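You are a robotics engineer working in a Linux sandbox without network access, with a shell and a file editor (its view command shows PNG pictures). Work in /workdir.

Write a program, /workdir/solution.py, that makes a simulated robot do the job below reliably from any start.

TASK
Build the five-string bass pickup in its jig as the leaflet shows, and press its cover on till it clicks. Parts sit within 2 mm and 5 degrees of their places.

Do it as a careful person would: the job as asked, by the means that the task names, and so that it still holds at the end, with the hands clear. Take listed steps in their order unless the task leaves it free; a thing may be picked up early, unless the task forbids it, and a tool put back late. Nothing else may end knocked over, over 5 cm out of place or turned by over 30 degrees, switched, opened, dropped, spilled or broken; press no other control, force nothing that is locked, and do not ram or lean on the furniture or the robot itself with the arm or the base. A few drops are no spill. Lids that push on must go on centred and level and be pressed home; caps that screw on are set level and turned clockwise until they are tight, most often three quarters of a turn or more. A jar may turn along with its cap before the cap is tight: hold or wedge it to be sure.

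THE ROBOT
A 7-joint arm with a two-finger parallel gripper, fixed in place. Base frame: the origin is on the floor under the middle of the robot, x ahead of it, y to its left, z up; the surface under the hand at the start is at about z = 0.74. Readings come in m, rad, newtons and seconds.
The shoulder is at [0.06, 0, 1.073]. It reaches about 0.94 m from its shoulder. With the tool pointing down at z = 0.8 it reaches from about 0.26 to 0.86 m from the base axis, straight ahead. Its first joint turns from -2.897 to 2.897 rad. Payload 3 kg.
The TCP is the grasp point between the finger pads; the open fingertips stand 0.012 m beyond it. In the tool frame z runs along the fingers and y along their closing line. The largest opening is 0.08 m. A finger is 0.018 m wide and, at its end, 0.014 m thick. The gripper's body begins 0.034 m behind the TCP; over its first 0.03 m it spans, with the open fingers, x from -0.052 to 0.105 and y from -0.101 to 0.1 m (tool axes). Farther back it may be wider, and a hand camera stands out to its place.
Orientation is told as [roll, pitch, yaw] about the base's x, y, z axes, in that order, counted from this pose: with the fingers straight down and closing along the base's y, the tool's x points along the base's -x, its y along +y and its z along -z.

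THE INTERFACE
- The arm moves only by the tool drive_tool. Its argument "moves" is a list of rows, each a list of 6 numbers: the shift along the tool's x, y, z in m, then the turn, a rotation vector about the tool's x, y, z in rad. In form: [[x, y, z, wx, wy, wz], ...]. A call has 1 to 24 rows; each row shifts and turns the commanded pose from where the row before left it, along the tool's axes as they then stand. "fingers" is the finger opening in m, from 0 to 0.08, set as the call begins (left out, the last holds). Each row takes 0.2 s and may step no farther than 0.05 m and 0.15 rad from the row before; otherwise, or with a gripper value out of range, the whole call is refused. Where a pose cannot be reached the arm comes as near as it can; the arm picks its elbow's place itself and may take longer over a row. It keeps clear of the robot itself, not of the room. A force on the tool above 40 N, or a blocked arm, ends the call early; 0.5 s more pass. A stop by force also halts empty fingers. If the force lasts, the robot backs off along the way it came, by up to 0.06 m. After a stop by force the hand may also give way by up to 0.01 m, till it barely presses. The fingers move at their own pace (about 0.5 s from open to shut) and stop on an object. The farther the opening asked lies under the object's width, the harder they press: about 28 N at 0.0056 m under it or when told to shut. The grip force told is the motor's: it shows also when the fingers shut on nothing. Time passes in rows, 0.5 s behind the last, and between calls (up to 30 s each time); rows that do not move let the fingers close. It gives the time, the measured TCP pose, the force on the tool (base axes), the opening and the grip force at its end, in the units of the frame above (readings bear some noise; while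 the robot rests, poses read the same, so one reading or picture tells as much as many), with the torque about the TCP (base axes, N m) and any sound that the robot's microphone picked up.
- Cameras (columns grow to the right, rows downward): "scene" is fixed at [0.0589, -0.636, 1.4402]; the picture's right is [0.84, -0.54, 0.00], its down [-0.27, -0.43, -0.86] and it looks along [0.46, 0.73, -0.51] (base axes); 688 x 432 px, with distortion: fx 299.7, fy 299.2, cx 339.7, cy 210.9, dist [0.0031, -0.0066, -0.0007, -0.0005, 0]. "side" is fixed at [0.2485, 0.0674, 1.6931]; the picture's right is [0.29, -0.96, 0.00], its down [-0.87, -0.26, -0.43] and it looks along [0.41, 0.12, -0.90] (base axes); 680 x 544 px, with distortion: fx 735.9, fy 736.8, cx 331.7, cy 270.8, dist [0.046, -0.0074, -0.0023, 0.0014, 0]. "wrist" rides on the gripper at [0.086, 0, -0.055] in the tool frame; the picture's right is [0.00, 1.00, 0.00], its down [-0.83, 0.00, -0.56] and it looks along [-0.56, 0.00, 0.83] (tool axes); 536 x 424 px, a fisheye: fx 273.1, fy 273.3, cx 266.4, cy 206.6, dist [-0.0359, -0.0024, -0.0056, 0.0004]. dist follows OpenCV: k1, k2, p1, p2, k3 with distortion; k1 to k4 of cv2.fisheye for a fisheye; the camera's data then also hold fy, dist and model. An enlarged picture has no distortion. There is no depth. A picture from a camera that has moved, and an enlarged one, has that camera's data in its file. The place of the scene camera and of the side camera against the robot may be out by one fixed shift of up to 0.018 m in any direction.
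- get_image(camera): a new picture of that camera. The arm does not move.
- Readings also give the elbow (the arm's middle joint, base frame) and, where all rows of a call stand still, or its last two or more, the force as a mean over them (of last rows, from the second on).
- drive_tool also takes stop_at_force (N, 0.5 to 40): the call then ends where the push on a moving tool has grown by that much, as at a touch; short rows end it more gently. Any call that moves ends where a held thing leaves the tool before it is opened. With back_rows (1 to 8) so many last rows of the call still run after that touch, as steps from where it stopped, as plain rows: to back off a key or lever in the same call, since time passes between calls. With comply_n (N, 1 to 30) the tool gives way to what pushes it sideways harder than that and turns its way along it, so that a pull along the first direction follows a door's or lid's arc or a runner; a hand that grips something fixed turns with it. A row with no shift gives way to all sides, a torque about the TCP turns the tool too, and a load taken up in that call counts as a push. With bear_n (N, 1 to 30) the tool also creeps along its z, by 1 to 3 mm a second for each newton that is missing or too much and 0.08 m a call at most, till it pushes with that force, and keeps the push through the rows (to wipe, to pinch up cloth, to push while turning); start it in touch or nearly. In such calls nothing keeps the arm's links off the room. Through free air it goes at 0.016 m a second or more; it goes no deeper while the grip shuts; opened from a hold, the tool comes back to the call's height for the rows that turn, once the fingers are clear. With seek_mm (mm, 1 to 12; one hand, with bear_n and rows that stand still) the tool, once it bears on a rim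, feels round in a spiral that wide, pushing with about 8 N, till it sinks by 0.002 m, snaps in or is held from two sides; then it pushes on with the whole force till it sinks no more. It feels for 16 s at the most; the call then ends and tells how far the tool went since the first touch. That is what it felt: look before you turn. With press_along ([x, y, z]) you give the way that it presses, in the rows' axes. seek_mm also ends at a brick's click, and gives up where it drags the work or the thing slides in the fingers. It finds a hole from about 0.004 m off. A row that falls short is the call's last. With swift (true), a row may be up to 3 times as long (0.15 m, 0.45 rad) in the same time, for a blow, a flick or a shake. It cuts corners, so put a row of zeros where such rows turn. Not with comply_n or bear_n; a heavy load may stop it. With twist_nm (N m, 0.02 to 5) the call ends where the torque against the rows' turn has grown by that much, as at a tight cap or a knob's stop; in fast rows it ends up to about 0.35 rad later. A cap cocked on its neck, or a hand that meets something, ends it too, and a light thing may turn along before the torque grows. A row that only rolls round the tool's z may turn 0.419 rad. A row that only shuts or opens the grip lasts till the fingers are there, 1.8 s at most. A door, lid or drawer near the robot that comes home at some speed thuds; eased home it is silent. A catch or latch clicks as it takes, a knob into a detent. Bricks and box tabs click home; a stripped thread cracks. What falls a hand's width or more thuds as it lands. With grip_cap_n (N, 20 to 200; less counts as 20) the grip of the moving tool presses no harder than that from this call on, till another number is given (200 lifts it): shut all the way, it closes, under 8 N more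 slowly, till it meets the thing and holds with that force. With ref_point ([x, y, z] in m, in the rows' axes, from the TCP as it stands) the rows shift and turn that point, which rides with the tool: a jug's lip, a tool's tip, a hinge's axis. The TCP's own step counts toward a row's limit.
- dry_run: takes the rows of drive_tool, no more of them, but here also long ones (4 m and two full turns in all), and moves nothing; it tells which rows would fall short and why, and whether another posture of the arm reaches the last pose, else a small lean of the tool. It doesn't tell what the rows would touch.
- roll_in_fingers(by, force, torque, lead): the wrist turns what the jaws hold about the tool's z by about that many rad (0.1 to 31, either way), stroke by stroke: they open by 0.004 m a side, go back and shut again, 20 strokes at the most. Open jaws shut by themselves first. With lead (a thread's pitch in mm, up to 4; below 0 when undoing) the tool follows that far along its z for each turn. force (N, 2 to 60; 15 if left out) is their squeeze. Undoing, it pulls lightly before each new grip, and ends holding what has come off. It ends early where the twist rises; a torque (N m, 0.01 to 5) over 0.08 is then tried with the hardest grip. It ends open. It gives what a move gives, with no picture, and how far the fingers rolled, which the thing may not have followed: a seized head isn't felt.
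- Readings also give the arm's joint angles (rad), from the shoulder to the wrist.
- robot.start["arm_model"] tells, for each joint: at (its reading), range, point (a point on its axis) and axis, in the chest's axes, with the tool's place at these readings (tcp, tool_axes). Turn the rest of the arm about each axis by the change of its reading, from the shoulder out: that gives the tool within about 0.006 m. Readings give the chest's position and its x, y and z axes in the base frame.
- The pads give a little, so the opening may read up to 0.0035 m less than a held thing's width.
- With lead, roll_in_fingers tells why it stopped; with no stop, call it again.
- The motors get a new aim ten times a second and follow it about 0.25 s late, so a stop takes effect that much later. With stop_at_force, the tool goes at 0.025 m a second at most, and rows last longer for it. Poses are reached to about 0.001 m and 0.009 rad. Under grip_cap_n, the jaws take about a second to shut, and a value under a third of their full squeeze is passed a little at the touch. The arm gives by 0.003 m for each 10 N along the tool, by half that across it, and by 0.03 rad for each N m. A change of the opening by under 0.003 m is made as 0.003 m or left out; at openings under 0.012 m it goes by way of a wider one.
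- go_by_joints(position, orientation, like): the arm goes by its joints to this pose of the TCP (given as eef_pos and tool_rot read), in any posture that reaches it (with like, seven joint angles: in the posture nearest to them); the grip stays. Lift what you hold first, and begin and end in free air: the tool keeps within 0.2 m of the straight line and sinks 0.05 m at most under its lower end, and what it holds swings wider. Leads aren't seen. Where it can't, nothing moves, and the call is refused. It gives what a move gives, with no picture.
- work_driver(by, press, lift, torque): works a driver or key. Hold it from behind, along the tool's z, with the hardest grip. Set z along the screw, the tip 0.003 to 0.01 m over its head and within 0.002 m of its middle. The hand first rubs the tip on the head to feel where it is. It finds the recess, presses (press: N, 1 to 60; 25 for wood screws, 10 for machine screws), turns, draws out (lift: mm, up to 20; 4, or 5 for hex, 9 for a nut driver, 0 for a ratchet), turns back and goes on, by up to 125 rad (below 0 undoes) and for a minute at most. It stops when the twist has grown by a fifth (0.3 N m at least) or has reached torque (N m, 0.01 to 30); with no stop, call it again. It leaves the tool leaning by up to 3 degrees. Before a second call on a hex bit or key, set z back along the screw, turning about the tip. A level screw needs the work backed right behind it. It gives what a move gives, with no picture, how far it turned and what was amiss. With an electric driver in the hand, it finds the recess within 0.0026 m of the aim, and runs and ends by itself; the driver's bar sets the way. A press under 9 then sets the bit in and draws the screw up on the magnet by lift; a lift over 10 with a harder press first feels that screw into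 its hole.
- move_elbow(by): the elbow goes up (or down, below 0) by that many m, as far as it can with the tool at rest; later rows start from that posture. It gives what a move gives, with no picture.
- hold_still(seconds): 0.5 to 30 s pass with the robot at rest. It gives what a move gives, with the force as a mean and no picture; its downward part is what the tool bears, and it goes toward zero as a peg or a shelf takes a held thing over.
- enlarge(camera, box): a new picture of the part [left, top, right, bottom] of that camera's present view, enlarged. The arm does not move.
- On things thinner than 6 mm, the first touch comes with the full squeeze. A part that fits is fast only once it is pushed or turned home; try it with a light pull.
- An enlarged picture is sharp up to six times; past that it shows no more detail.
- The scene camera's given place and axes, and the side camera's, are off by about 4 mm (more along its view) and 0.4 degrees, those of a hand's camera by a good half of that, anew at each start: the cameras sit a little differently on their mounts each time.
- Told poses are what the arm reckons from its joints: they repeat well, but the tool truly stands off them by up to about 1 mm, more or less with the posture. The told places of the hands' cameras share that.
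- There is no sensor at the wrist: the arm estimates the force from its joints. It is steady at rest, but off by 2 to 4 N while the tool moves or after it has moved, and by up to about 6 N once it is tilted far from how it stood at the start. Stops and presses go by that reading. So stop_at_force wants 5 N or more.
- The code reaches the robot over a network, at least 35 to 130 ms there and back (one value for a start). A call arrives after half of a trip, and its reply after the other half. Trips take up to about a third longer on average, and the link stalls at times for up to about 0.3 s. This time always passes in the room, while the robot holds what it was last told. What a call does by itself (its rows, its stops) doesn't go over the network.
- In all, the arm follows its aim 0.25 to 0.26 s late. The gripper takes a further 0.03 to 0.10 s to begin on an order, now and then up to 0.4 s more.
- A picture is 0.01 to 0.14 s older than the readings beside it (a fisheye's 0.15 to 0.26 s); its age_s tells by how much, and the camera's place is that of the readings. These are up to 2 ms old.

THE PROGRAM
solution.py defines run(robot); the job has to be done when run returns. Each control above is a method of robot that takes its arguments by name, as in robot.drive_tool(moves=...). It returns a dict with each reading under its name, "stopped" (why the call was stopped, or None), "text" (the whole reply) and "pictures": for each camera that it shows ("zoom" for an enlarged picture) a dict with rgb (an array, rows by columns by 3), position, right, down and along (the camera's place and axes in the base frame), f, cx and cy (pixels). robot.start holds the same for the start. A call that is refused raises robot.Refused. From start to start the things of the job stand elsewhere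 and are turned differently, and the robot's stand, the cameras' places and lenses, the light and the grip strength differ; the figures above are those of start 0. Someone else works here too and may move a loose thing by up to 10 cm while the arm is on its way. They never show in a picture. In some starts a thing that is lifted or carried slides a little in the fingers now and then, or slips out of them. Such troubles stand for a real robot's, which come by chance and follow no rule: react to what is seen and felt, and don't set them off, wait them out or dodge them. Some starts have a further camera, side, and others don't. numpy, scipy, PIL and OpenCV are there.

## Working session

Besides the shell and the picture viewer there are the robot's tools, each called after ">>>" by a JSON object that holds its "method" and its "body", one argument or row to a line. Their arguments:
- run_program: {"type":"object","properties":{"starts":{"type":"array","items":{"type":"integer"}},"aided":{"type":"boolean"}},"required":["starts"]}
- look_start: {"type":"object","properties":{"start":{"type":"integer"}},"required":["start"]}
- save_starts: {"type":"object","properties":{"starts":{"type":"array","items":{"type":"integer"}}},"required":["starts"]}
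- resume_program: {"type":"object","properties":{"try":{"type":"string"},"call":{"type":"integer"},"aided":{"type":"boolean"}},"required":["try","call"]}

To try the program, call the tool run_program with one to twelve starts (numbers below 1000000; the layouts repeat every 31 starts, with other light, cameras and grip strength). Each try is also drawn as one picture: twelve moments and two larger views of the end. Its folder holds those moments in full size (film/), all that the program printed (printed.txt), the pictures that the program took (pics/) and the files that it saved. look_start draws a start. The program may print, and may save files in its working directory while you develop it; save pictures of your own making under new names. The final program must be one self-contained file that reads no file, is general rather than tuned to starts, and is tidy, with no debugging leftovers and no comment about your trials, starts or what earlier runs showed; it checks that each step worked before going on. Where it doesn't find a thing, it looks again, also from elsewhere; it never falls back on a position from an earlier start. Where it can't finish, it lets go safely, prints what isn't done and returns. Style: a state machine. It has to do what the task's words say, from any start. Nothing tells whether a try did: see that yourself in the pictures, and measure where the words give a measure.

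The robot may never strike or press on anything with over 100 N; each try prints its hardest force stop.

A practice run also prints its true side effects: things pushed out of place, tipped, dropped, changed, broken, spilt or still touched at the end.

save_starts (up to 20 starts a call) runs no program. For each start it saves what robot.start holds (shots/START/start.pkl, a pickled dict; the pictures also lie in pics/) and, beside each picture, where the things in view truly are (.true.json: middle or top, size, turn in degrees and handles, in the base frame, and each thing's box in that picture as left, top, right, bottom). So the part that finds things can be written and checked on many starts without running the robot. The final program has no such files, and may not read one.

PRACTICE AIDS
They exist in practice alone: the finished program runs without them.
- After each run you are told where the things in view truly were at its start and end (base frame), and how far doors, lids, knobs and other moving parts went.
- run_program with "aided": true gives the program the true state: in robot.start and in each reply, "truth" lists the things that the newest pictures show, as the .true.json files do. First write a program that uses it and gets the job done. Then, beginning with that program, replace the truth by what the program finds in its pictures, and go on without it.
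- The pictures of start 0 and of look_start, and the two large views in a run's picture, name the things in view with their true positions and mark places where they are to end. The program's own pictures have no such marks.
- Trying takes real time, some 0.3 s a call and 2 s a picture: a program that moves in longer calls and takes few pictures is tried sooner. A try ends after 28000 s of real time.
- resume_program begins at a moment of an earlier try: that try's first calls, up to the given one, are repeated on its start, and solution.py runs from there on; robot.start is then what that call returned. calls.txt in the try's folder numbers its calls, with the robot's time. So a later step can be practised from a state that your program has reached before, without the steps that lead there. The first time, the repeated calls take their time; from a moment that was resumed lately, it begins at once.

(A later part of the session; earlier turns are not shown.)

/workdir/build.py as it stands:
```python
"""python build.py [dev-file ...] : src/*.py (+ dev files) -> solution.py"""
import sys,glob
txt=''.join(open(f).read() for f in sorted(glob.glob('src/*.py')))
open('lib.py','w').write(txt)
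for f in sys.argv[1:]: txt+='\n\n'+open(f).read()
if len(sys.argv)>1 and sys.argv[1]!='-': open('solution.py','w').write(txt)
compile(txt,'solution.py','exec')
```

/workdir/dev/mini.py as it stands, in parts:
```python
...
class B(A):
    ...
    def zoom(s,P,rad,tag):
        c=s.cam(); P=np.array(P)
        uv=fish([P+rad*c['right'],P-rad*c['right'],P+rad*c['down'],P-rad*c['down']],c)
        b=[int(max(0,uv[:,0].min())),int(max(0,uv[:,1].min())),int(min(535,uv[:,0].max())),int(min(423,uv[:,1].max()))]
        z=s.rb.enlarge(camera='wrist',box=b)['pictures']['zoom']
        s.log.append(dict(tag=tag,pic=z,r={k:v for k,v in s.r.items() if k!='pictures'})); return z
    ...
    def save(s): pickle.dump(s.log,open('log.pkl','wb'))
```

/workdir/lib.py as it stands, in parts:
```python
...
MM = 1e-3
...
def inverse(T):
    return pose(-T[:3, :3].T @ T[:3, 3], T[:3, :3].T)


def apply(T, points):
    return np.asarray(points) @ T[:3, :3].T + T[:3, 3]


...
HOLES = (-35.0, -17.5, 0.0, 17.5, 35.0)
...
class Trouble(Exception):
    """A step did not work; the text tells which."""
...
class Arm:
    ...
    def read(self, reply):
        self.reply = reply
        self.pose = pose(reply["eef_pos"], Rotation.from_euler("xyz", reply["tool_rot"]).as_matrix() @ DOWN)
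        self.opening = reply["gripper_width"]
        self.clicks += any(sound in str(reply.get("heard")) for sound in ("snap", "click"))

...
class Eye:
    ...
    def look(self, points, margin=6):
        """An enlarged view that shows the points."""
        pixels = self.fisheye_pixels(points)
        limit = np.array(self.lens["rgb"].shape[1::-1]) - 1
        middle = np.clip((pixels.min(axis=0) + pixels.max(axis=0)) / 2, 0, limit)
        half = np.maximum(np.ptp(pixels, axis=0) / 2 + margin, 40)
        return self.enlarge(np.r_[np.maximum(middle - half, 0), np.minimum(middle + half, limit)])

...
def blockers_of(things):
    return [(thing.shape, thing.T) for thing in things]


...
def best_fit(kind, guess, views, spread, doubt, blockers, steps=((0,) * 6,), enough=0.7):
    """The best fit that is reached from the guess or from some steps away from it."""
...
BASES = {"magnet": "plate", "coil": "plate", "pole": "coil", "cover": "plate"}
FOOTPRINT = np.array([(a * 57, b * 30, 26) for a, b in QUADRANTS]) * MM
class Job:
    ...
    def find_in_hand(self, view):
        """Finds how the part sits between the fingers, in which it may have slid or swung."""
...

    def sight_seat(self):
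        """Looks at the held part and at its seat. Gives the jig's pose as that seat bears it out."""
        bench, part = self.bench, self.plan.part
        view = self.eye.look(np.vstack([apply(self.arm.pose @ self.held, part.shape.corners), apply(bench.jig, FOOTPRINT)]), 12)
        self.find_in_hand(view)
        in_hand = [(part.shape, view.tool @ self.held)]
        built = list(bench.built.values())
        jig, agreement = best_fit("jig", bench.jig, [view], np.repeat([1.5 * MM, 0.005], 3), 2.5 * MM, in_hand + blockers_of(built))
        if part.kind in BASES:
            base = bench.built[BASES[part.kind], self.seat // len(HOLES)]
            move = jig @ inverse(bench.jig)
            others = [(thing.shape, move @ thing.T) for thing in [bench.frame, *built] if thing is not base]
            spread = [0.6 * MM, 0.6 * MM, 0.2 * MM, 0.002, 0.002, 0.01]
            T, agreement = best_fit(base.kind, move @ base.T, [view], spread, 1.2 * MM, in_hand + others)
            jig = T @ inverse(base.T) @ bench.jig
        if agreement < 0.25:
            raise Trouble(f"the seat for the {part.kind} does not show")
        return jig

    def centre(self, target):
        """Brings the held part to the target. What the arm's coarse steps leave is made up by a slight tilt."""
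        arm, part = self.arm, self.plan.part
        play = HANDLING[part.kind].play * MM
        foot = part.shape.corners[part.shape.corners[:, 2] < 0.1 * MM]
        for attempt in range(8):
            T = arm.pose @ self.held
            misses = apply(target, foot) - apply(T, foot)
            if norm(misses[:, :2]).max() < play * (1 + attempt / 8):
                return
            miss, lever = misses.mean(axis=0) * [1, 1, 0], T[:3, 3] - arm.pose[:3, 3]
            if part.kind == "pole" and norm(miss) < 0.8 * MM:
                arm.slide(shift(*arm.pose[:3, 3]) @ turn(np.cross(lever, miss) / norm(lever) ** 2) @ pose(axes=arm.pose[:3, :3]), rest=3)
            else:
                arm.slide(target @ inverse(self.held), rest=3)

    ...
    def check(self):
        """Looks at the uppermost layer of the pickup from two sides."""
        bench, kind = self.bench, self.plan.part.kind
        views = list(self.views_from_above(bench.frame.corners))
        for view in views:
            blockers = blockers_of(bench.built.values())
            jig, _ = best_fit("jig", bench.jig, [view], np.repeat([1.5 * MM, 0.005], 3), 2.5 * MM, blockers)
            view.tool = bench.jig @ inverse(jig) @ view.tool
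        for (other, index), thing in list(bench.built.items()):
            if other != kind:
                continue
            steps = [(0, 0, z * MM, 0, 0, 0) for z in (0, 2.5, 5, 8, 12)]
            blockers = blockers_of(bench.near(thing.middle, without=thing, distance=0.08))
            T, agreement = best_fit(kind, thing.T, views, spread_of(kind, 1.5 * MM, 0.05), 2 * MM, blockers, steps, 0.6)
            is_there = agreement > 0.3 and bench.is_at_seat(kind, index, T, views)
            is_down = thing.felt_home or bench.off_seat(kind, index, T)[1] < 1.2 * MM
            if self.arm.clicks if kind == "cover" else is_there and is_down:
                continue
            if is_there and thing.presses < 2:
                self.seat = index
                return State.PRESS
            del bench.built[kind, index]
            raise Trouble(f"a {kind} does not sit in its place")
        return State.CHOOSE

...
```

>>> {"method": "run_program", "body": {
  "starts": [208,209,210,212,214,215]
}}

```text
start 208: the program ran to its end; ended at 1031 s after 606 calls; force stops 0; side effects: none; picture: runs/028_start208/film.png
truly, at the start (base frame, m): brass baseplate middle [0.458, 0.409, 0.763], turned -94.0 degrees; bar magnet middle [0.481, 0.574, 0.743], turned 53.0 degrees; pickup coil middle [0.673, 0.378, 0.746], turned 161.0 degrees; bar magnet middle [0.788, 0.363, 0.743], turned -159.0 degrees; pickup coil middle [0.527, 0.509, 0.761], turned 165.0 degrees; steel pole middle [0.492, 0.204, 0.748], turned -157.0 degrees; steel pole middle [0.454, 0.254, 0.748], turned -64.0 degrees; steel pole middle [0.486, 0.309, 0.748], turned -79.0 degrees; steel pole middle [0.51, 0.285, 0.748], turned 61.0 degrees; steel pole middle [0.82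, 0.205, 0.748], turned -108.0 degrees; steel pole middle [0.621, 0.486, 0.748], turned 21.0 degrees; steel pole middle [0.568, 0.424, 0.748], turned -106.0 degrees; steel pole middle [0.815, 0.163, 0.748], turned -37.0 degrees; steel pole middle [0.634, 0.445, 0.748], turned 122.0 degrees; steel pole middle [0.758, 0.048, 0.748], turned -19.0 degrees; pickup cover middle [0.916, 0.229, 0.75], turned -61.0 degrees
truly, at the end (base frame, m): brass baseplate middle [0.593, 0.324, 0.77], turned -45.0 degrees; bar magnet middle [0.585, 0.316, 0.767], turned 135.0 degrees; pickup coil middle [0.601, 0.332, 0.776], turned 135.0 degrees; bar magnet middle [0.601, 0.332, 0.767], turned -44.0 degrees; pickup coil middle [0.585, 0.316, 0.776], turned 135.0 degrees; steel pole middle [0.56, 0.341, 0.778], turned -148.0 degrees; steel pole middle [0.626, 0.308, 0.778], turned -36.0 degrees; steel pole middle [0.601, 0.332, 0.778], turned -49.0 degrees; steel pole middle [0.576, 0.357, 0.778], turned 61.0 degrees; steel pole middle [0.584, 0.316, 0.778], turned -76.0 degrees; steel pole middle [0.572, 0.328, 0.778], turned 22.0 degrees; steel pole middle [0.589, 0.345, 0.778], turned -90.0 degrees; steel pole middle [0.597, 0.304, 0.778], turned -7.0 degrees; steel pole middle [0.614, 0.32, 0.778], turned 153.0 degrees; steel pole middle [0.61, 0.291, 0.778], turned 29.0 degrees; pickup cover middle [0.593, 0.324, 0.774], turned -45.0 degrees
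T[pick c387] the pole has been moved
drag(cover) T[insert c559] the seat for the cover does not show
set_down(cover) press(cover) calls 607 clock 1030 clicks 1
The pickup is built and its cover has clicked home.

start 209: the program ran to its end; ended at 904 s after 532 calls; force stops 0; side effects: none; picture: runs/028_start209/film.png
truly, at the start (base frame, m): brass baseplate middle [0.422, 0.49, 0.758], turned 139.0 degrees; bar magnet middle [0.349, 0.41, 0.743], turned -164.0 degrees; pickup coil middle [0.621, 0.482, 0.746], turned -124.0 degrees; bar magnet middle [0.648, 0.256, 0.757], turned -105.0 degrees; pickup coil middle [0.504, 0.627, 0.746], turned 64.0 degrees; steel pole middle [0.361, 0.303, 0.748], turned 143.0 degrees; steel pole middle [0.686, 0.346, 0.748], turned -103.0 degrees; steel pole middle [0.692, 0.401, 0.748], turned -55.0 degrees; steel pole middle [0.716, 0.305, 0.748], turned -82.0 degrees; steel pole middle [0.827, 0.249, 0.748], turned 127.0 degrees; steel pole middle [0.735, 0.37, 0.748], turned -46.0 degrees; steel pole middle [0.78, 0.304, 0.748], turned 88.0 degrees; steel pole middle [0.547, 0.224, 0.748], turned 175.0 degrees; steel pole middle [0.515, 0.281, 0.748], turned 141.0 degrees; steel pole middle [0.795, 0.364, 0.748], turned -25.0 degrees; pickup cover middle [0.459, 0.168, 0.75], turned -58.0 degrees
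truly, at the end (base frame, m): brass baseplate middle [0.593, 0.324, 0.77], turned 135.0 degrees; bar magnet middle [0.585, 0.316, 0.767], turned -45.0 degrees; pickup coil middle [0.601, 0.332, 0.776], turned -45.0 degrees; bar magnet middle [0.601, 0.332, 0.767], turned -45.0 degrees; pickup coil middle [0.585, 0.316, 0.776], turned 135.0 degrees; steel pole middle [0.597, 0.303, 0.778], turned 143.0 degrees; steel pole middle [0.589, 0.345, 0.778], turned -65.0 degrees; steel pole middle [0.626, 0.308, 0.778], turned -25.0 degrees; steel pole middle [0.613, 0.32, 0.778], turned -60.0 degrees; steel pole middle [0.609, 0.291, 0.778], turned 171.0 degrees; steel pole middle [0.56, 0.341, 0.778], turned -46.0 degrees; steel pole middle [0.572, 0.328, 0.778], turned 103.0 degrees; steel pole middle [0.601, 0.332, 0.778], turned -155.0 degrees; steel pole middle [0.577, 0.357, 0.778], turned 141.0 degrees; steel pole middle [0.585, 0.316, 0.778], turned 34.0 degrees; pickup cover middle [0.593, 0.324, 0.774], turned -45.0 degrees
T[pick c362] the pole has been moved
press(cover) calls 533 clock 904 clicks 1
The pickup is built and its cover has clicked home.

start 210: the program ran to its end; ended at 890 s after 535 calls; force stops 0; side effects: none; picture: runs/028_start210/film.png
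truly, at the start (base frame, m): brass baseplate middle [0.506, 0.231, 0.748], turned -47.0 degrees; bar magnet middle [0.517, 0.361, 0.743], turned -139.0 degrees; pickup coil middle [0.789, 0.277, 0.746], turned 25.0 degrees; bar magnet middle [0.646, 0.11, 0.757], turned -83.0 degrees; pickup coil middle [0.704, 0.422, 0.757], turned 8.0 degrees; steel pole middle [0.561, 0.309, 0.748], turned 154.0 degrees; steel pole middle [0.747, 0.028, 0.748], turned 152.0 degrees; steel pole middle [0.77, 0.152, 0.748], turned -17.0 degrees; steel pole middle [0.7, 0.345, 0.748], turned -35.0 degrees; steel pole middle [0.784, 0.224, 0.748], turned 59.0 degrees; steel pole middle [0.613, 0.319, 0.748], turned 159.0 degrees; steel pole middle [0.667, 0.351, 0.748], turned -156.0 degrees; steel pole middle [0.742, 0.13, 0.748], turned -147.0 degrees; steel pole middle [0.539, 0.115, 0.748], turned 38.0 degrees; steel pole middle [0.57, 0.119, 0.748], turned 155.0 degrees; pickup cover middle [0.854, -0.026, 0.75], turned -162.0 degrees
truly, at the end (base frame, m): brass baseplate middle [0.648, 0.211, 0.77], turned -90.0 degrees; bar magnet middle [0.637, 0.211, 0.767], turned -90.0 degrees; pickup coil middle [0.66, 0.211, 0.776], turned 90.0 degrees; bar magnet middle [0.66, 0.211, 0.767], turned -90.0 degrees; pickup coil middle [0.637, 0.211, 0.776], turned 90.0 degrees; steel pole middle [0.66, 0.194, 0.778], turned 138.0 degrees; steel pole middle [0.637, 0.176, 0.778], turned 149.0 degrees; steel pole middle [0.66, 0.176, 0.778], turned -17.0 degrees; steel pole middle [0.637, 0.211, 0.778], turned -66.0 degrees; steel pole middle [0.637, 0.246, 0.778], turned 43.0 degrees; steel pole middle [0.66, 0.246, 0.778], turned 143.0 degrees; steel pole middle [0.637, 0.228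, 0.778], turned -158.0 degrees; steel pole middle [0.66, 0.211, 0.778], turned -149.0 degrees; steel pole middle [0.637, 0.193, 0.778], turned 25.0 degrees; steel pole middle [0.66, 0.229, 0.778], turned 156.0 degrees; pickup cover middle [0.648, 0.211, 0.774], turned -90.0 degrees
T[pick c402] the pole has been moved
press(cover) calls 536 clock 890 clicks 1
The pickup is built and its cover has clicked home.

start 212: the program ran to its end; ended at 857 s after 505 calls; force stops 1, the hardest at 40 N; side effects: none; picture: runs/028_start212/film.png
truly, at the start (base frame, m): brass baseplate middle [0.335, 0.469, 0.757], turned 21.0 degrees; bar magnet middle [0.241, 0.517, 0.743], turned -87.0 degrees; pickup coil middle [0.524, 0.5, 0.746], turned 140.0 degrees; bar magnet middle [0.428, 0.334, 0.743], turned 101.0 degrees; pickup coil middle [0.451, 0.776, 0.746], turned 17.0 degrees; steel pole middle [0.56, 0.144, 0.748], turned -1.0 degrees; steel pole middle [0.63, 0.379, 0.748], turned 36.0 degrees; steel pole middle [0.542, 0.213, 0.748], turned 155.0 degrees; steel pole middle [0.706, 0.256, 0.748], turned -57.0 degrees; steel pole middle [0.392, 0.42, 0.748], turned 156.0 degrees; steel pole middle [0.558, 0.535, 0.748], turned -37.0 degrees; steel pole middle [0.534, 0.553, 0.748], turned 100.0 degrees; steel pole middle [0.511, 0.59, 0.748], turned 124.0 degrees; steel pole middle [0.365, 0.217, 0.748], turned -3.0 degrees; steel pole middle [0.578, 0.444, 0.748], turned -61.0 degrees; pickup cover middle [0.738, 0.341, 0.75], turned -34.0 degrees
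truly, at the end (base frame, m): brass baseplate middle [0.452, 0.465, 0.77], turned 135.0 degrees; bar magnet middle [0.443, 0.457, 0.767], turned -45.0 degrees; pickup coil middle [0.46, 0.474, 0.776], turned 135.0 degrees; bar magnet middle [0.46, 0.473, 0.767], turned 135.0 degrees; pickup coil middle [0.443, 0.457, 0.776], turned -45.0 degrees; steel pole middle [0.468, 0.433, 0.778], turned 30.0 degrees; steel pole middle [0.418, 0.482, 0.778], turned 53.0 degrees; steel pole middle [0.443, 0.458, 0.778], turned 169.0 degrees; steel pole middle [0.456, 0.445, 0.778], turned -30.0 degrees; steel pole middle [0.435, 0.498, 0.778], turned 171.0 degrees; steel pole middle [0.46, 0.474, 0.778], turned -20.0 degrees; steel pole middle [0.448, 0.486, 0.778], turned 116.0 degrees; steel pole middle [0.485, 0.449, 0.778], turned 124.0 degrees; steel pole middle [0.431, 0.47, 0.778], turned 11.0 degrees; steel pole middle [0.472, 0.461, 0.778], turned -45.0 degrees; pickup cover middle [0.452, 0.465, 0.774], turned -45.0 degrees
T[insert c188] the seat for the coil does not show
set_down(coil) press(cover) calls 506 clock 857 clicks 1
The pickup is built and its cover has clicked home.

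start 214: the program ran to its end; ended at 952 s after 541 calls; force stops 0; side effects: none; picture: runs/028_start214/film.png
truly, at the start (base frame, m): brass baseplate middle [0.271, 0.536, 0.755], turned 142.0 degrees; bar magnet middle [0.134, 0.617, 0.743], turned -170.0 degrees; pickup coil middle [0.534, 0.572, 0.746], turned -138.0 degrees; bar magnet middle [0.488, 0.497, 0.743], turned 101.0 degrees; pickup coil middle [0.484, 0.596, 0.746], turned 48.0 degrees; steel pole middle [0.378, 0.644, 0.748], turned 50.0 degrees; steel pole middle [0.425, 0.668, 0.748], turned 165.0 degrees; steel pole middle [0.608, 0.267, 0.748], turned 51.0 degrees; steel pole middle [0.424, 0.361, 0.748], turned -99.0 degrees; steel pole middle [0.596, 0.58, 0.748], turned -146.0 degrees; steel pole middle [0.314, 0.422, 0.748], turned 84.0 degrees; steel pole middle [0.528, 0.512, 0.748], turned -102.0 degrees; steel pole middle [0.342, 0.468, 0.748], turned -173.0 degrees; steel pole middle [0.263, 0.375, 0.748], turned -85.0 degrees; steel pole middle [0.615, 0.352, 0.748], turned -16.0 degrees; pickup cover middle [0.633, 0.453, 0.75], turned 99.0 degrees
truly, at the end (base frame, m): brass baseplate middle [0.381, 0.536, 0.77], turned 135.0 degrees; bar magnet middle [0.373, 0.528, 0.767], turned 135.0 degrees; pickup coil middle [0.373, 0.528, 0.776], turned -46.0 degrees; bar magnet middle [0.389, 0.545, 0.767], turned 135.0 degrees; pickup coil middle [0.389, 0.545, 0.776], turned 135.0 degrees; steel pole middle [0.377, 0.557, 0.778], turned 50.0 degrees; steel pole middle [0.401, 0.532, 0.778], turned 165.0 degrees; steel pole middle [0.397, 0.503, 0.778], turned 65.0 degrees; steel pole middle [0.348, 0.553, 0.778], turned -98.0 degrees; steel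 pole middle [0.373, 0.528, 0.778], turned -127.0 degrees; steel pole middle [0.389, 0.545, 0.778], turned 84.0 degrees; steel pole middle [0.414, 0.52, 0.778], turned -87.0 degrees; steel pole middle [0.364, 0.569, 0.778], turned -158.0 degrees; steel pole middle [0.36, 0.541, 0.778], turned -40.0 degrees; steel pole middle [0.385, 0.516, 0.778], turned 76.0 degrees; pickup cover middle [0.381, 0.536, 0.774], turned 135.0 degrees
drag(plate) press(cover) calls 542 clock 952 clicks 1
The pickup is built and its cover has clicked home.

start 215: the program ran to its end; ended at 837 s after 490 calls; force stops 0; side effects: none; picture: runs/028_start215/film.png
truly, at the start (base frame, m): brass baseplate middle [0.255, 0.555, 0.756], turned -90.0 degrees; bar magnet middle [-0.144, 0.595, 0.752], turned 118.0 degrees; pickup coil middle [0.112, 0.773, 0.746], turned 102.0 degrees; bar magnet middle [0.164, 0.521, 0.743], turned 108.0 degrees; pickup coil middle [-0.186, 0.74, 0.746], turned -119.0 degrees; steel pole middle [0.109, 0.519, 0.748], turned 156.0 degrees; steel pole middle [0.159, 0.724, 0.748], turned 66.0 degrees; steel pole middle [0.212, 0.783, 0.748], turned -15.0 degrees; steel pole middle [0.181, 0.591, 0.748], turned 67.0 degrees; steel pole middle [0.19, 0.737, 0.748], turned -73.0 degrees; steel pole middle [0.023, 0.669, 0.748], turned -107.0 degrees; steel pole middle [-0.028, 0.569, 0.748], turned 163.0 degrees; steel pole middle [0.294, 0.701, 0.748], turned 164.0 degrees; steel pole middle [0.22, 0.712, 0.748], turned -137.0 degrees; steel pole middle [0.11, 0.558, 0.748], turned -136.0 degrees; pickup cover middle [0.48, 0.682, 0.75], turned 71.0 degrees
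truly, at the end (base frame, m): brass baseplate middle [0.14, 0.648, 0.77], turned 0.0 degrees; bar magnet middle [0.139, 0.637, 0.767], turned -180.0 degrees; pickup coil middle [0.14, 0.66, 0.776], turned 180.0 degrees; bar magnet middle [0.14, 0.66, 0.767], turned -180.0 degrees; pickup coil middle [0.139, 0.637, 0.776], turned 180.0 degrees; steel pole middle [0.122, 0.637, 0.778], turned 154.0 degrees; steel pole middle [0.122, 0.66, 0.778], turned 80.0 degrees; steel pole middle [0.139, 0.637, 0.778], turned 0.0 degrees; steel pole middle [0.105, 0.66, 0.778], turned 106.0 degrees; steel pole middle [0.157, 0.66, 0.778], turned -43.0 degrees; steel pole middle [0.105, 0.637, 0.778], turned -105.0 degrees; steel pole middle [0.175, 0.637, 0.778], turned 147.0 degrees; steel pole middle [0.157, 0.637, 0.778], turned 173.0 degrees; steel pole middle [0.175, 0.66, 0.778], turned -91.0 degrees; steel pole middle [0.14, 0.66, 0.778], turned -121.0 degrees; pickup cover middle [0.14, 0.648, 0.774], turned -180.0 degrees
press(cover) calls 491 clock 837 clicks 1
The pickup is built and its cover has clicked home.
```

```bash
cd /workdir; grep -B14 -A16 "TROUBLE the seat" runs/028_start208/log.txt | cut -c1-140; echo; grep -B14 -A6 "TROUBLE the seat" runs/028_start212/log.txt | cut -c1-140; grep EXTRA runs/028_start212/log.txt | cut -c1-250
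```

```text
    held [30.59  0.   24.28] rot [-0. -8.  0.] open 65
== examine call542 t893 cover
      seen cover v130 [-0.57 -0.06  0.  ] 0.72 True tilt 0.0
== choose call546 t914 cover
    PICK State.INSERT cover [859.66 147.54 750.34] 0.1s
    held [30.59  0.   24.28] rot [ 0. -8.  0.] open 65
== pick call546 t914 cover
      fit cover v[131] [-0.3  -0.28 -0.95] [0.   0.01 0.12] 0.88
      feel 6 False left [-0.25  0.6  -0.23] F [-0.4 -0.3  0.4]
      fingers 0.0 -> 50.5 z 758.6 grip 26.1
== insert call555 t932 cover
      fit cover v[132] [0.8  0.15 0.27] [ 0.08 -0.54 -0.36] 0.72
      fit jig v[132] [-0.11 -0.02 -0.43] [-0.01  0.02  0.06] 0.73
      fit plate v[132] [0. 0. 0.] [0. 0. 0.] 0.00
   TROUBLE the seat for the cover does not show
== recover call559 t937 cover
      fingers 0.0 -> 50.5 z 815.6 grip 25.7
== set_down call560 t939 cover
      feel 6 True left [-0.14 -0.19 -7.16] F [-0.2 -0.4  0.8]
      let go at [-153.16 -264.47  -20.45] [ 0.25 -0.31 14.6 ]
      fingers 55.0 -> 54.7 z 758.0 grip 0.1
== choose call567 t956 cover
    PICK State.INSERT cover [688.87  -4.55 750.34] 0.1s
    held [-0. -0. 19.] rot [0. 0. 0.] open 65
== examine call567 t956 cover
      seen cover v133 [-0.19  0.03  0.  ] 0.76 True tilt 0.0
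== choose call571 t962 cover
    PICK State.INSERT cover [688.67  -4.52 750.34] 0.1s
    held [ 0.  0. 19.] rot [0. 0. 0.] open 65
== pick call571 t962 cover
      fit cover v[134] [ 0.16  0.1  -0.85] [-0.01 -0.01  0.02] 0.80

    held [14.39  0.   34.25] rot [  0.  32. 180.] open 36
== examine call172 t300 coil
      seen coil v47 [1.18 0.22 0.  ] 0.66 True tilt 0.0
== choose call176 t307 coil
    PICK State.INSERT coil [451.37 776.   746.1 ] 0.1s
    held [14.39  0.   34.25] rot [  0.  32. 180.] open 36
== pick call176 t307 coil
      fit coil v[48] [-1.01 -0.06 -0.37] [-0.   0.  -0.1] 0.91
      feel 6 False left [0.37 0.3  0.05] F [-1.3 -0.5  0.2]
      fingers 0.0 -> 21.2 z 761.2 grip 24.8
== insert call184 t323 coil
      fit coil v[49] [ 0.32  0.18 -0.27] [-0.6   0.46  0.28] 0.92
      fit jig v[49] [ 0.21  0.03 -0.05] [-0.05  0.03 -0.03] 0.71
      fit plate v[49] [-0.09 -0.   -0.  ] [-0.    0.    0.01] 0.07
   TROUBLE the seat for the coil does not show
== recover call188 t328 coil
      fingers 0.0 -> 21.2 z 808.9 grip 24.6
== set_down call189 t330 coil
      feel 6 True left [-1.25 -1.3  -8.05] F [0.3 0.8 0.6]
      let go at [300.27  85.02 -30.17] [ -0.09  -0.04 165.04]
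      fingers 26.0 -> 26.1 z 761.3 grip 0.1
      EXTRA {'stopped in row 2': 'the force on the tool passed its limit at 40 N (the readings are from after the stop); the commanded pose is now the measured one'} [0.9, 0.4, 0.1] [705.9 256.6 762.9]
      EXTRA {'heard': 'snap'} [-1.1, -0.7, 3.5] [451.2 465.5 796.7]
```

```bash
cd /workdir; ls pics v | head -60; ls runs/00[0-6]* -d; ls runs/028_start215/pics | head -5
```

```text
pics:

v:
_resume.py
a.png
b.png
c.png
d1.txt
d2.txt
known0.pkl
known1.pkl
known10.pkl
known11.pkl
known12.pkl
known13.pkl
known14.pkl
known15.pkl
known16.pkl
known17.pkl
known18.pkl
known19.pkl
known2.pkl
known20.pkl
known21.pkl
known22.pkl
known23.pkl
known24.pkl
known25.pkl
known26.pkl
known27.pkl
known28.pkl
known29.pkl
known3.pkl
known30.pkl
known4.pkl
known5.pkl
known6.pkl
known7.pkl
known8.pkl
known9.pkl
m_coil.png
m_cover.png
m_holder.png
m_jig.png
m_magnet.png
m_plate.png
m_pole.png
m_tray.png
o1.txt
o2.txt
r0.txt
r1.txt
sheet_scene0.png
sheet_scene1.png
sheet_scene2.png
sheet_side0.png
sheet_side1.png
sheet_side2.png
sheet_wrist0.png
sheet_wrist1.png
runs/002_start1
runs/004_start0
runs/005_start0
runs/006_start0
000_scene.json
000_scene.png
000_side.json
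000_side.png
000_wrist.json
```

```bash
cd /workdir; ls runs/002_start1 runs/002_start1/pics; ls runs | head -30; ls dev
```

```text
runs/002_start1:
pics

runs/002_start1/pics:
000_scene.json
000_scene.png
000_side.json
000_side.png
000_wrist.json
000_wrist.png
002_start1
004_start0
005_start0
006_start0
007_start0
008_start0
009_start9
010_start0
011_start0
012_start31
012_start32
012_start33
012_start34
012_start35
012_start36
012_start37
012_start38
012_start39
012_start40
012_start41
012_start42
013_start62
013_start64
014_start63
014_start65
014_start66
014_start67
014_start68
014_start69
014_start70
ba.py
ba2.py
ds.py
e1.py
e2.py
e3.py
e4.py
e5.py
e6.py
meas.py
meas2.py
meas3.py
mini.py
mk_resume.py
show.py
t_c.py
t_cal.py
t_chk.py
t_chk2.py
t_chk3.py
t_chk4.py
t_col.py
t_col2.py
t_det.py
t_hand.py
t_hand2.py
t_jig.py
t_leaf.py
t_lie.py
t_miss.py
t_ortho.py
t_p2.py
t_plan.py
t_route.py
t_show.py
t_stats.py
t_x.py
tools.py
trace.py
x_tip.py
x_tip2.py
```

```bash
cd /workdir; ls runs/004_start0 runs/004_start0/pics | head -40; cat dev/e1.py | head -30
```

```text
runs/004_start0:
calls.txt
film
film.png
pics
printed.txt
solution.py

runs/004_start0/pics:
000_scene.json
000_scene.png
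000_side.json
000_side.png
000_wrist.json
000_wrist.png
001_zoom.json
001_zoom.png
002_zoom.json
002_zoom.png
003_zoom.json
003_zoom.png
004_zoom.json
004_zoom.png
006_wrist.json
006_wrist.png
008_wrist.json
008_wrist.png
009_zoom.json
009_zoom.png
010_zoom.json
010_zoom.png
011_zoom.json
011_zoom.png
012_zoom.json
012_zoom.png
015_wrist.json
015_wrist.png
016_zoom.json
016_zoom.png
def run(robot):
    arm=Arm(robot); eye=Eye(arm)
    eye.mount=nudged(eye.told_mount,np.array([0.53,-1.66,4.32,0.58,-0.34,-1.31])*1e-3)
    def show(t): print(t,'pose',pstr(arm.pose@pose(axes=DOWN)),'F',arm.force,'w',arm.opening,arm.squeeze,'|',arm.reply['stopped'])
    # touch the table
    arm.travel(tool_pose((0.42,0.25,0.80),0),fingers=0.0)
    arm.slide(tool_pose((0.42,0.25,0.76),0),rest=3); show('above')
    arm.slide(tool_pose((0.42,0.25,0.745),0),step=1*MM,stop_at_force=5); show('touch'); print(arm.reply['text'])
    arm.follow([],3); show('rest')
    arm.slide(shift(z=10*MM)@arm.aim,rest=3); show('up 10')
    for z in (0.754,0.753,0.752,0.751,0.750,0.749,0.748):
        arm.slide(tool_pose((0.42,0.25,z),0),rest=4); show(z)
    arm.slide(tool_pose((0.42,0.25,0.76),0),rest=3); show('above')
    arm.slide(tool_pose((0.42,0.25,0.735),0),step=5*MM,stop_at_force=5); show('fast touch'); print(arm.reply['text'])
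    arm.follow([],3); show('rest')
    arm.slide(shift(z=10*MM)@arm.aim,rest=3); show('up 10')
    arm.slide(tool_pose((0.42,0.25,0.85),0),step=0.04,fingers=0.04)
    # pole with an offset in x
    P=flat_pose(0.491,0.173,0.7402); sh=SHAPES['pole']; vs=[]
    for yaw in (0,1.57):
        arm.travel(eye.stand_off(P[:3,3],0.18,yaw)); vs.append(eye.look(apply(P,sh.corners*2)))
    P,q=fit(sh,P,vs,[3e-3,3e-3,1e-3,1e-3,1e-3,1e-3],(14,10,6,3,2)); print('pole',pstr(P),q)
    for dx,depth in ((2.0,6),(-1.0,6),(4.0,6),(0,4),(1.5,14)):
        G=tool_pose(P[:3,3]+[0,0,(17-depth+12)*MM],1.57)@shift(x=-dx*MM)
        arm.travel(shift(z=0.03)@G,fingers=0.025); arm.slide(G,rest=3); show('at pole')
        before=inverse(arm.pose)@P
        arm.fingers(0); show('shut')
        arm.slide(shift(z=0.02)@G,rest=3); show('lifted')
        v=eye.look(apply(arm.pose@before,sh.corners*2))
        T,q=fit(sh,v.tool@before,[v],[3e-3,1e-3,1e-3,2e-2,2e-2,1e-3],(30,20,14,10,6,3,2)); print('before',pstr(before),'held',pstr(inverse(v.tool)@T),q)
```

```bash
cd /workdir; python - <<'E'
from PIL import Image
import glob
fs=sorted(glob.glob('runs/004_start0/pics/*zoom.png'))[:12]
ims=[Image.open(f).convert('RGB') for f in fs]
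for i in ims: i.thumbnail((330,260))
W=Image.new('RGB',(4*330,3*260))
for k,i in enumerate(ims): W.paste(i,(k%4*330,k//4*260))
W.save('v/a.png'); print(fs)
E
```

```text
['runs/004_start0/pics/001_zoom.png', 'runs/004_start0/pics/002_zoom.png', 'runs/004_start0/pics/003_zoom.png', 'runs/004_start0/pics/004_zoom.png', 'runs/004_start0/pics/009_zoom.png', 'runs/004_start0/pics/010_zoom.png', 'runs/004_start0/pics/011_zoom.png', 'runs/004_start0/pics/012_zoom.png', 'runs/004_start0/pics/016_zoom.png']
```

View /workdir/v/a.png

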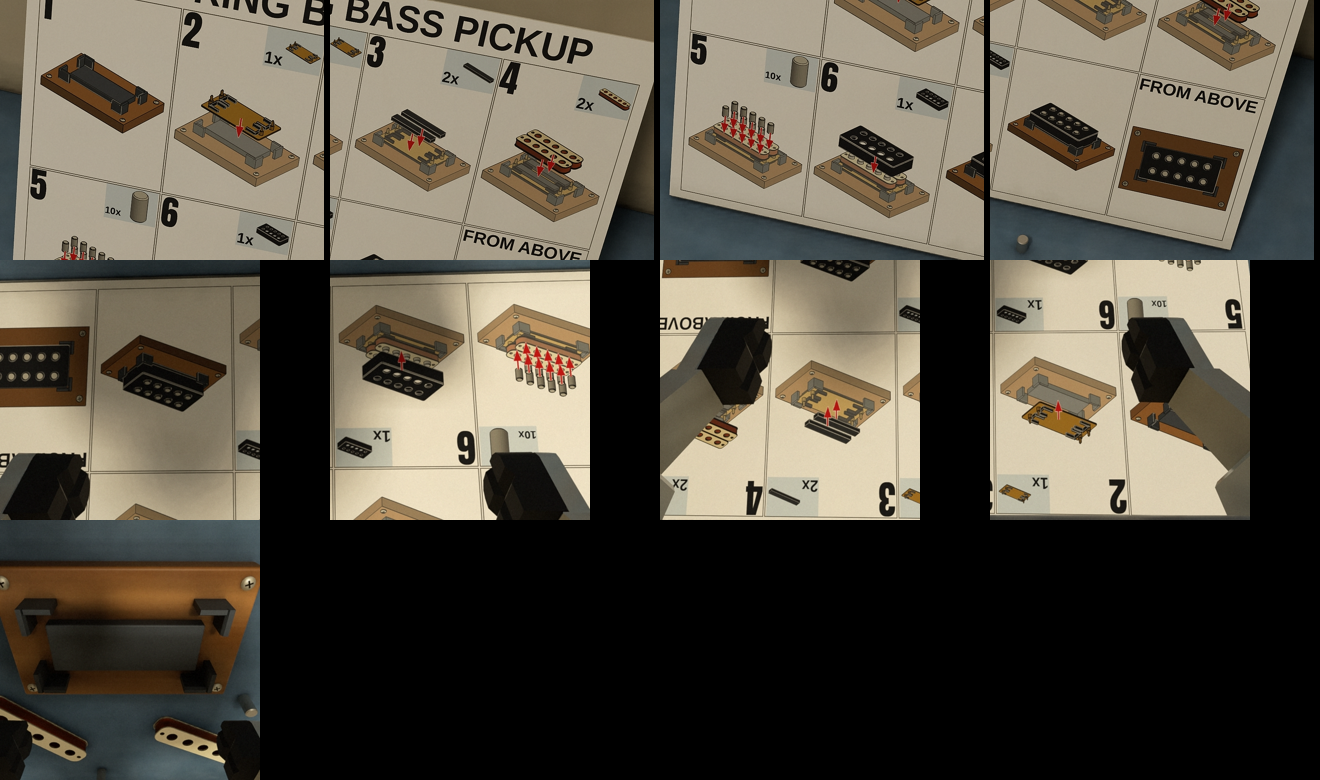

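```bash
cd /workdir; python - <<'E'
def sub(path, old, new):
    t=open(path).read(); assert t.count(old)==1,(path,old,t.count(old)); open(path,'w').write(t.replace(old,new))
t=open('src/j_job.py').read()
a=t.index('    def sight_seat(self):'); b=t.index('    def centre(self, target):')
t=t[:a]+'''    def sight_jig(self, view, in_hand=()):
        """The jig's pose as this view shows it, and how well that agrees."""
        blockers = [*in_hand, *blockers_of(self.bench.built.values())]
        return best_fit("jig", self.bench.jig, [view], np.repeat([1.5 * MM, 0.005], 3), 2.5 * MM, blockers)

    def sight_seat(self):
        """Looks at the held part and at its seat. Gives the jig's pose as that seat bears it out."""
        bench, part = self.bench, self.plan.part
        corners = apply(self.arm.pose @ self.held, part.shape.corners)
        view = self.eye.look(np.vstack([corners, apply(bench.jig, FOOTPRINT)]), 12)
        self.find_in_hand(view)
        in_hand = [(part.shape, view.tool @ self.held)]
        jig, agreement = self.sight_jig(view, in_hand)
        if part.kind in BASES:
            base = bench.built[BASES[part.kind], self.seat // len(HOLES)]
            move = jig @ inverse(bench.jig)
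            others = [(t.shape, move @ t.T) for t in [bench.frame, *bench.built.values()] if t is not base]
            spread = [0.6 * MM, 0.6 * MM, 0.2 * MM, 0.002, 0.002, 0.01]
            T, base_agreement = best_fit(base.kind, move @ base.T, [view], spread, 1.2 * MM, in_hand + others)
            if base_agreement > 0.25:
                return T @ inverse(base.T) @ bench.jig
        if agreement < 0.3:
            raise Trouble(f"the seat for the {part.kind} does not show")
        return jig

'''+t[b:]
open('src/j_job.py','w').write(t)
sub('src/j_job.py','''            blockers = blockers_of(bench.built.values())
            jig, _ = best_fit("jig", bench.jig, [view], np.repeat([1.5 * MM, 0.005], 3), 2.5 * MM, blockers)
            view.tool = bench.jig @ inverse(jig) @ view.tool
''','''            view.tool = bench.jig @ inverse(self.sight_jig(view)[0]) @ view.tool
''')
E
python build.py; awk 'length>120{print FILENAME":"FNR": "length}' src/*.py; python -m pyflakes lib.py 2>&1 | head; python - <<'E'
import re,ast
src=open('/workdir/lib.py').read(); tree=ast.parse(src)
names=set()
for n in ast.walk(tree):
    if isinstance(n,(ast.FunctionDef,ast.ClassDef)): names.add(n.name)
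    if isinstance(n,ast.Attribute) and isinstance(n.ctx,ast.Store): names.add(n.attr)
for n in tree.body:
    if isinstance(n,ast.Assign):
        for t in n.targets:
            for m in ast.walk(t):
                if isinstance(m,ast.Name): names.add(m.id)
print([n for n in sorted(names) if len(re.findall(r'\b'+n+r'\b',src))<2])
E
```

```text
src/g_things.py:186: 123
src/h_plan.py:50: 128
src/h_plan.py:51: 123
src/h_plan.py:124: 123
src/h_plan.py:216: 122
src/j_job.py:69: 121
src/j_job.py:113: 137
src/j_job.py:167: 124
src/j_job.py:217: 121
src/j_job.py:253: 122
src/j_job.py:372: 124
src/j_job.py:379: 123
src/j_job.py:397: 126
src/j_job.py:399: 122
python3.13: No module named pyflakes
['check', 'choose', 'drag', 'examine', 'finish', 'insert', 'locate', 'recover', 'run', 'set_down']
```

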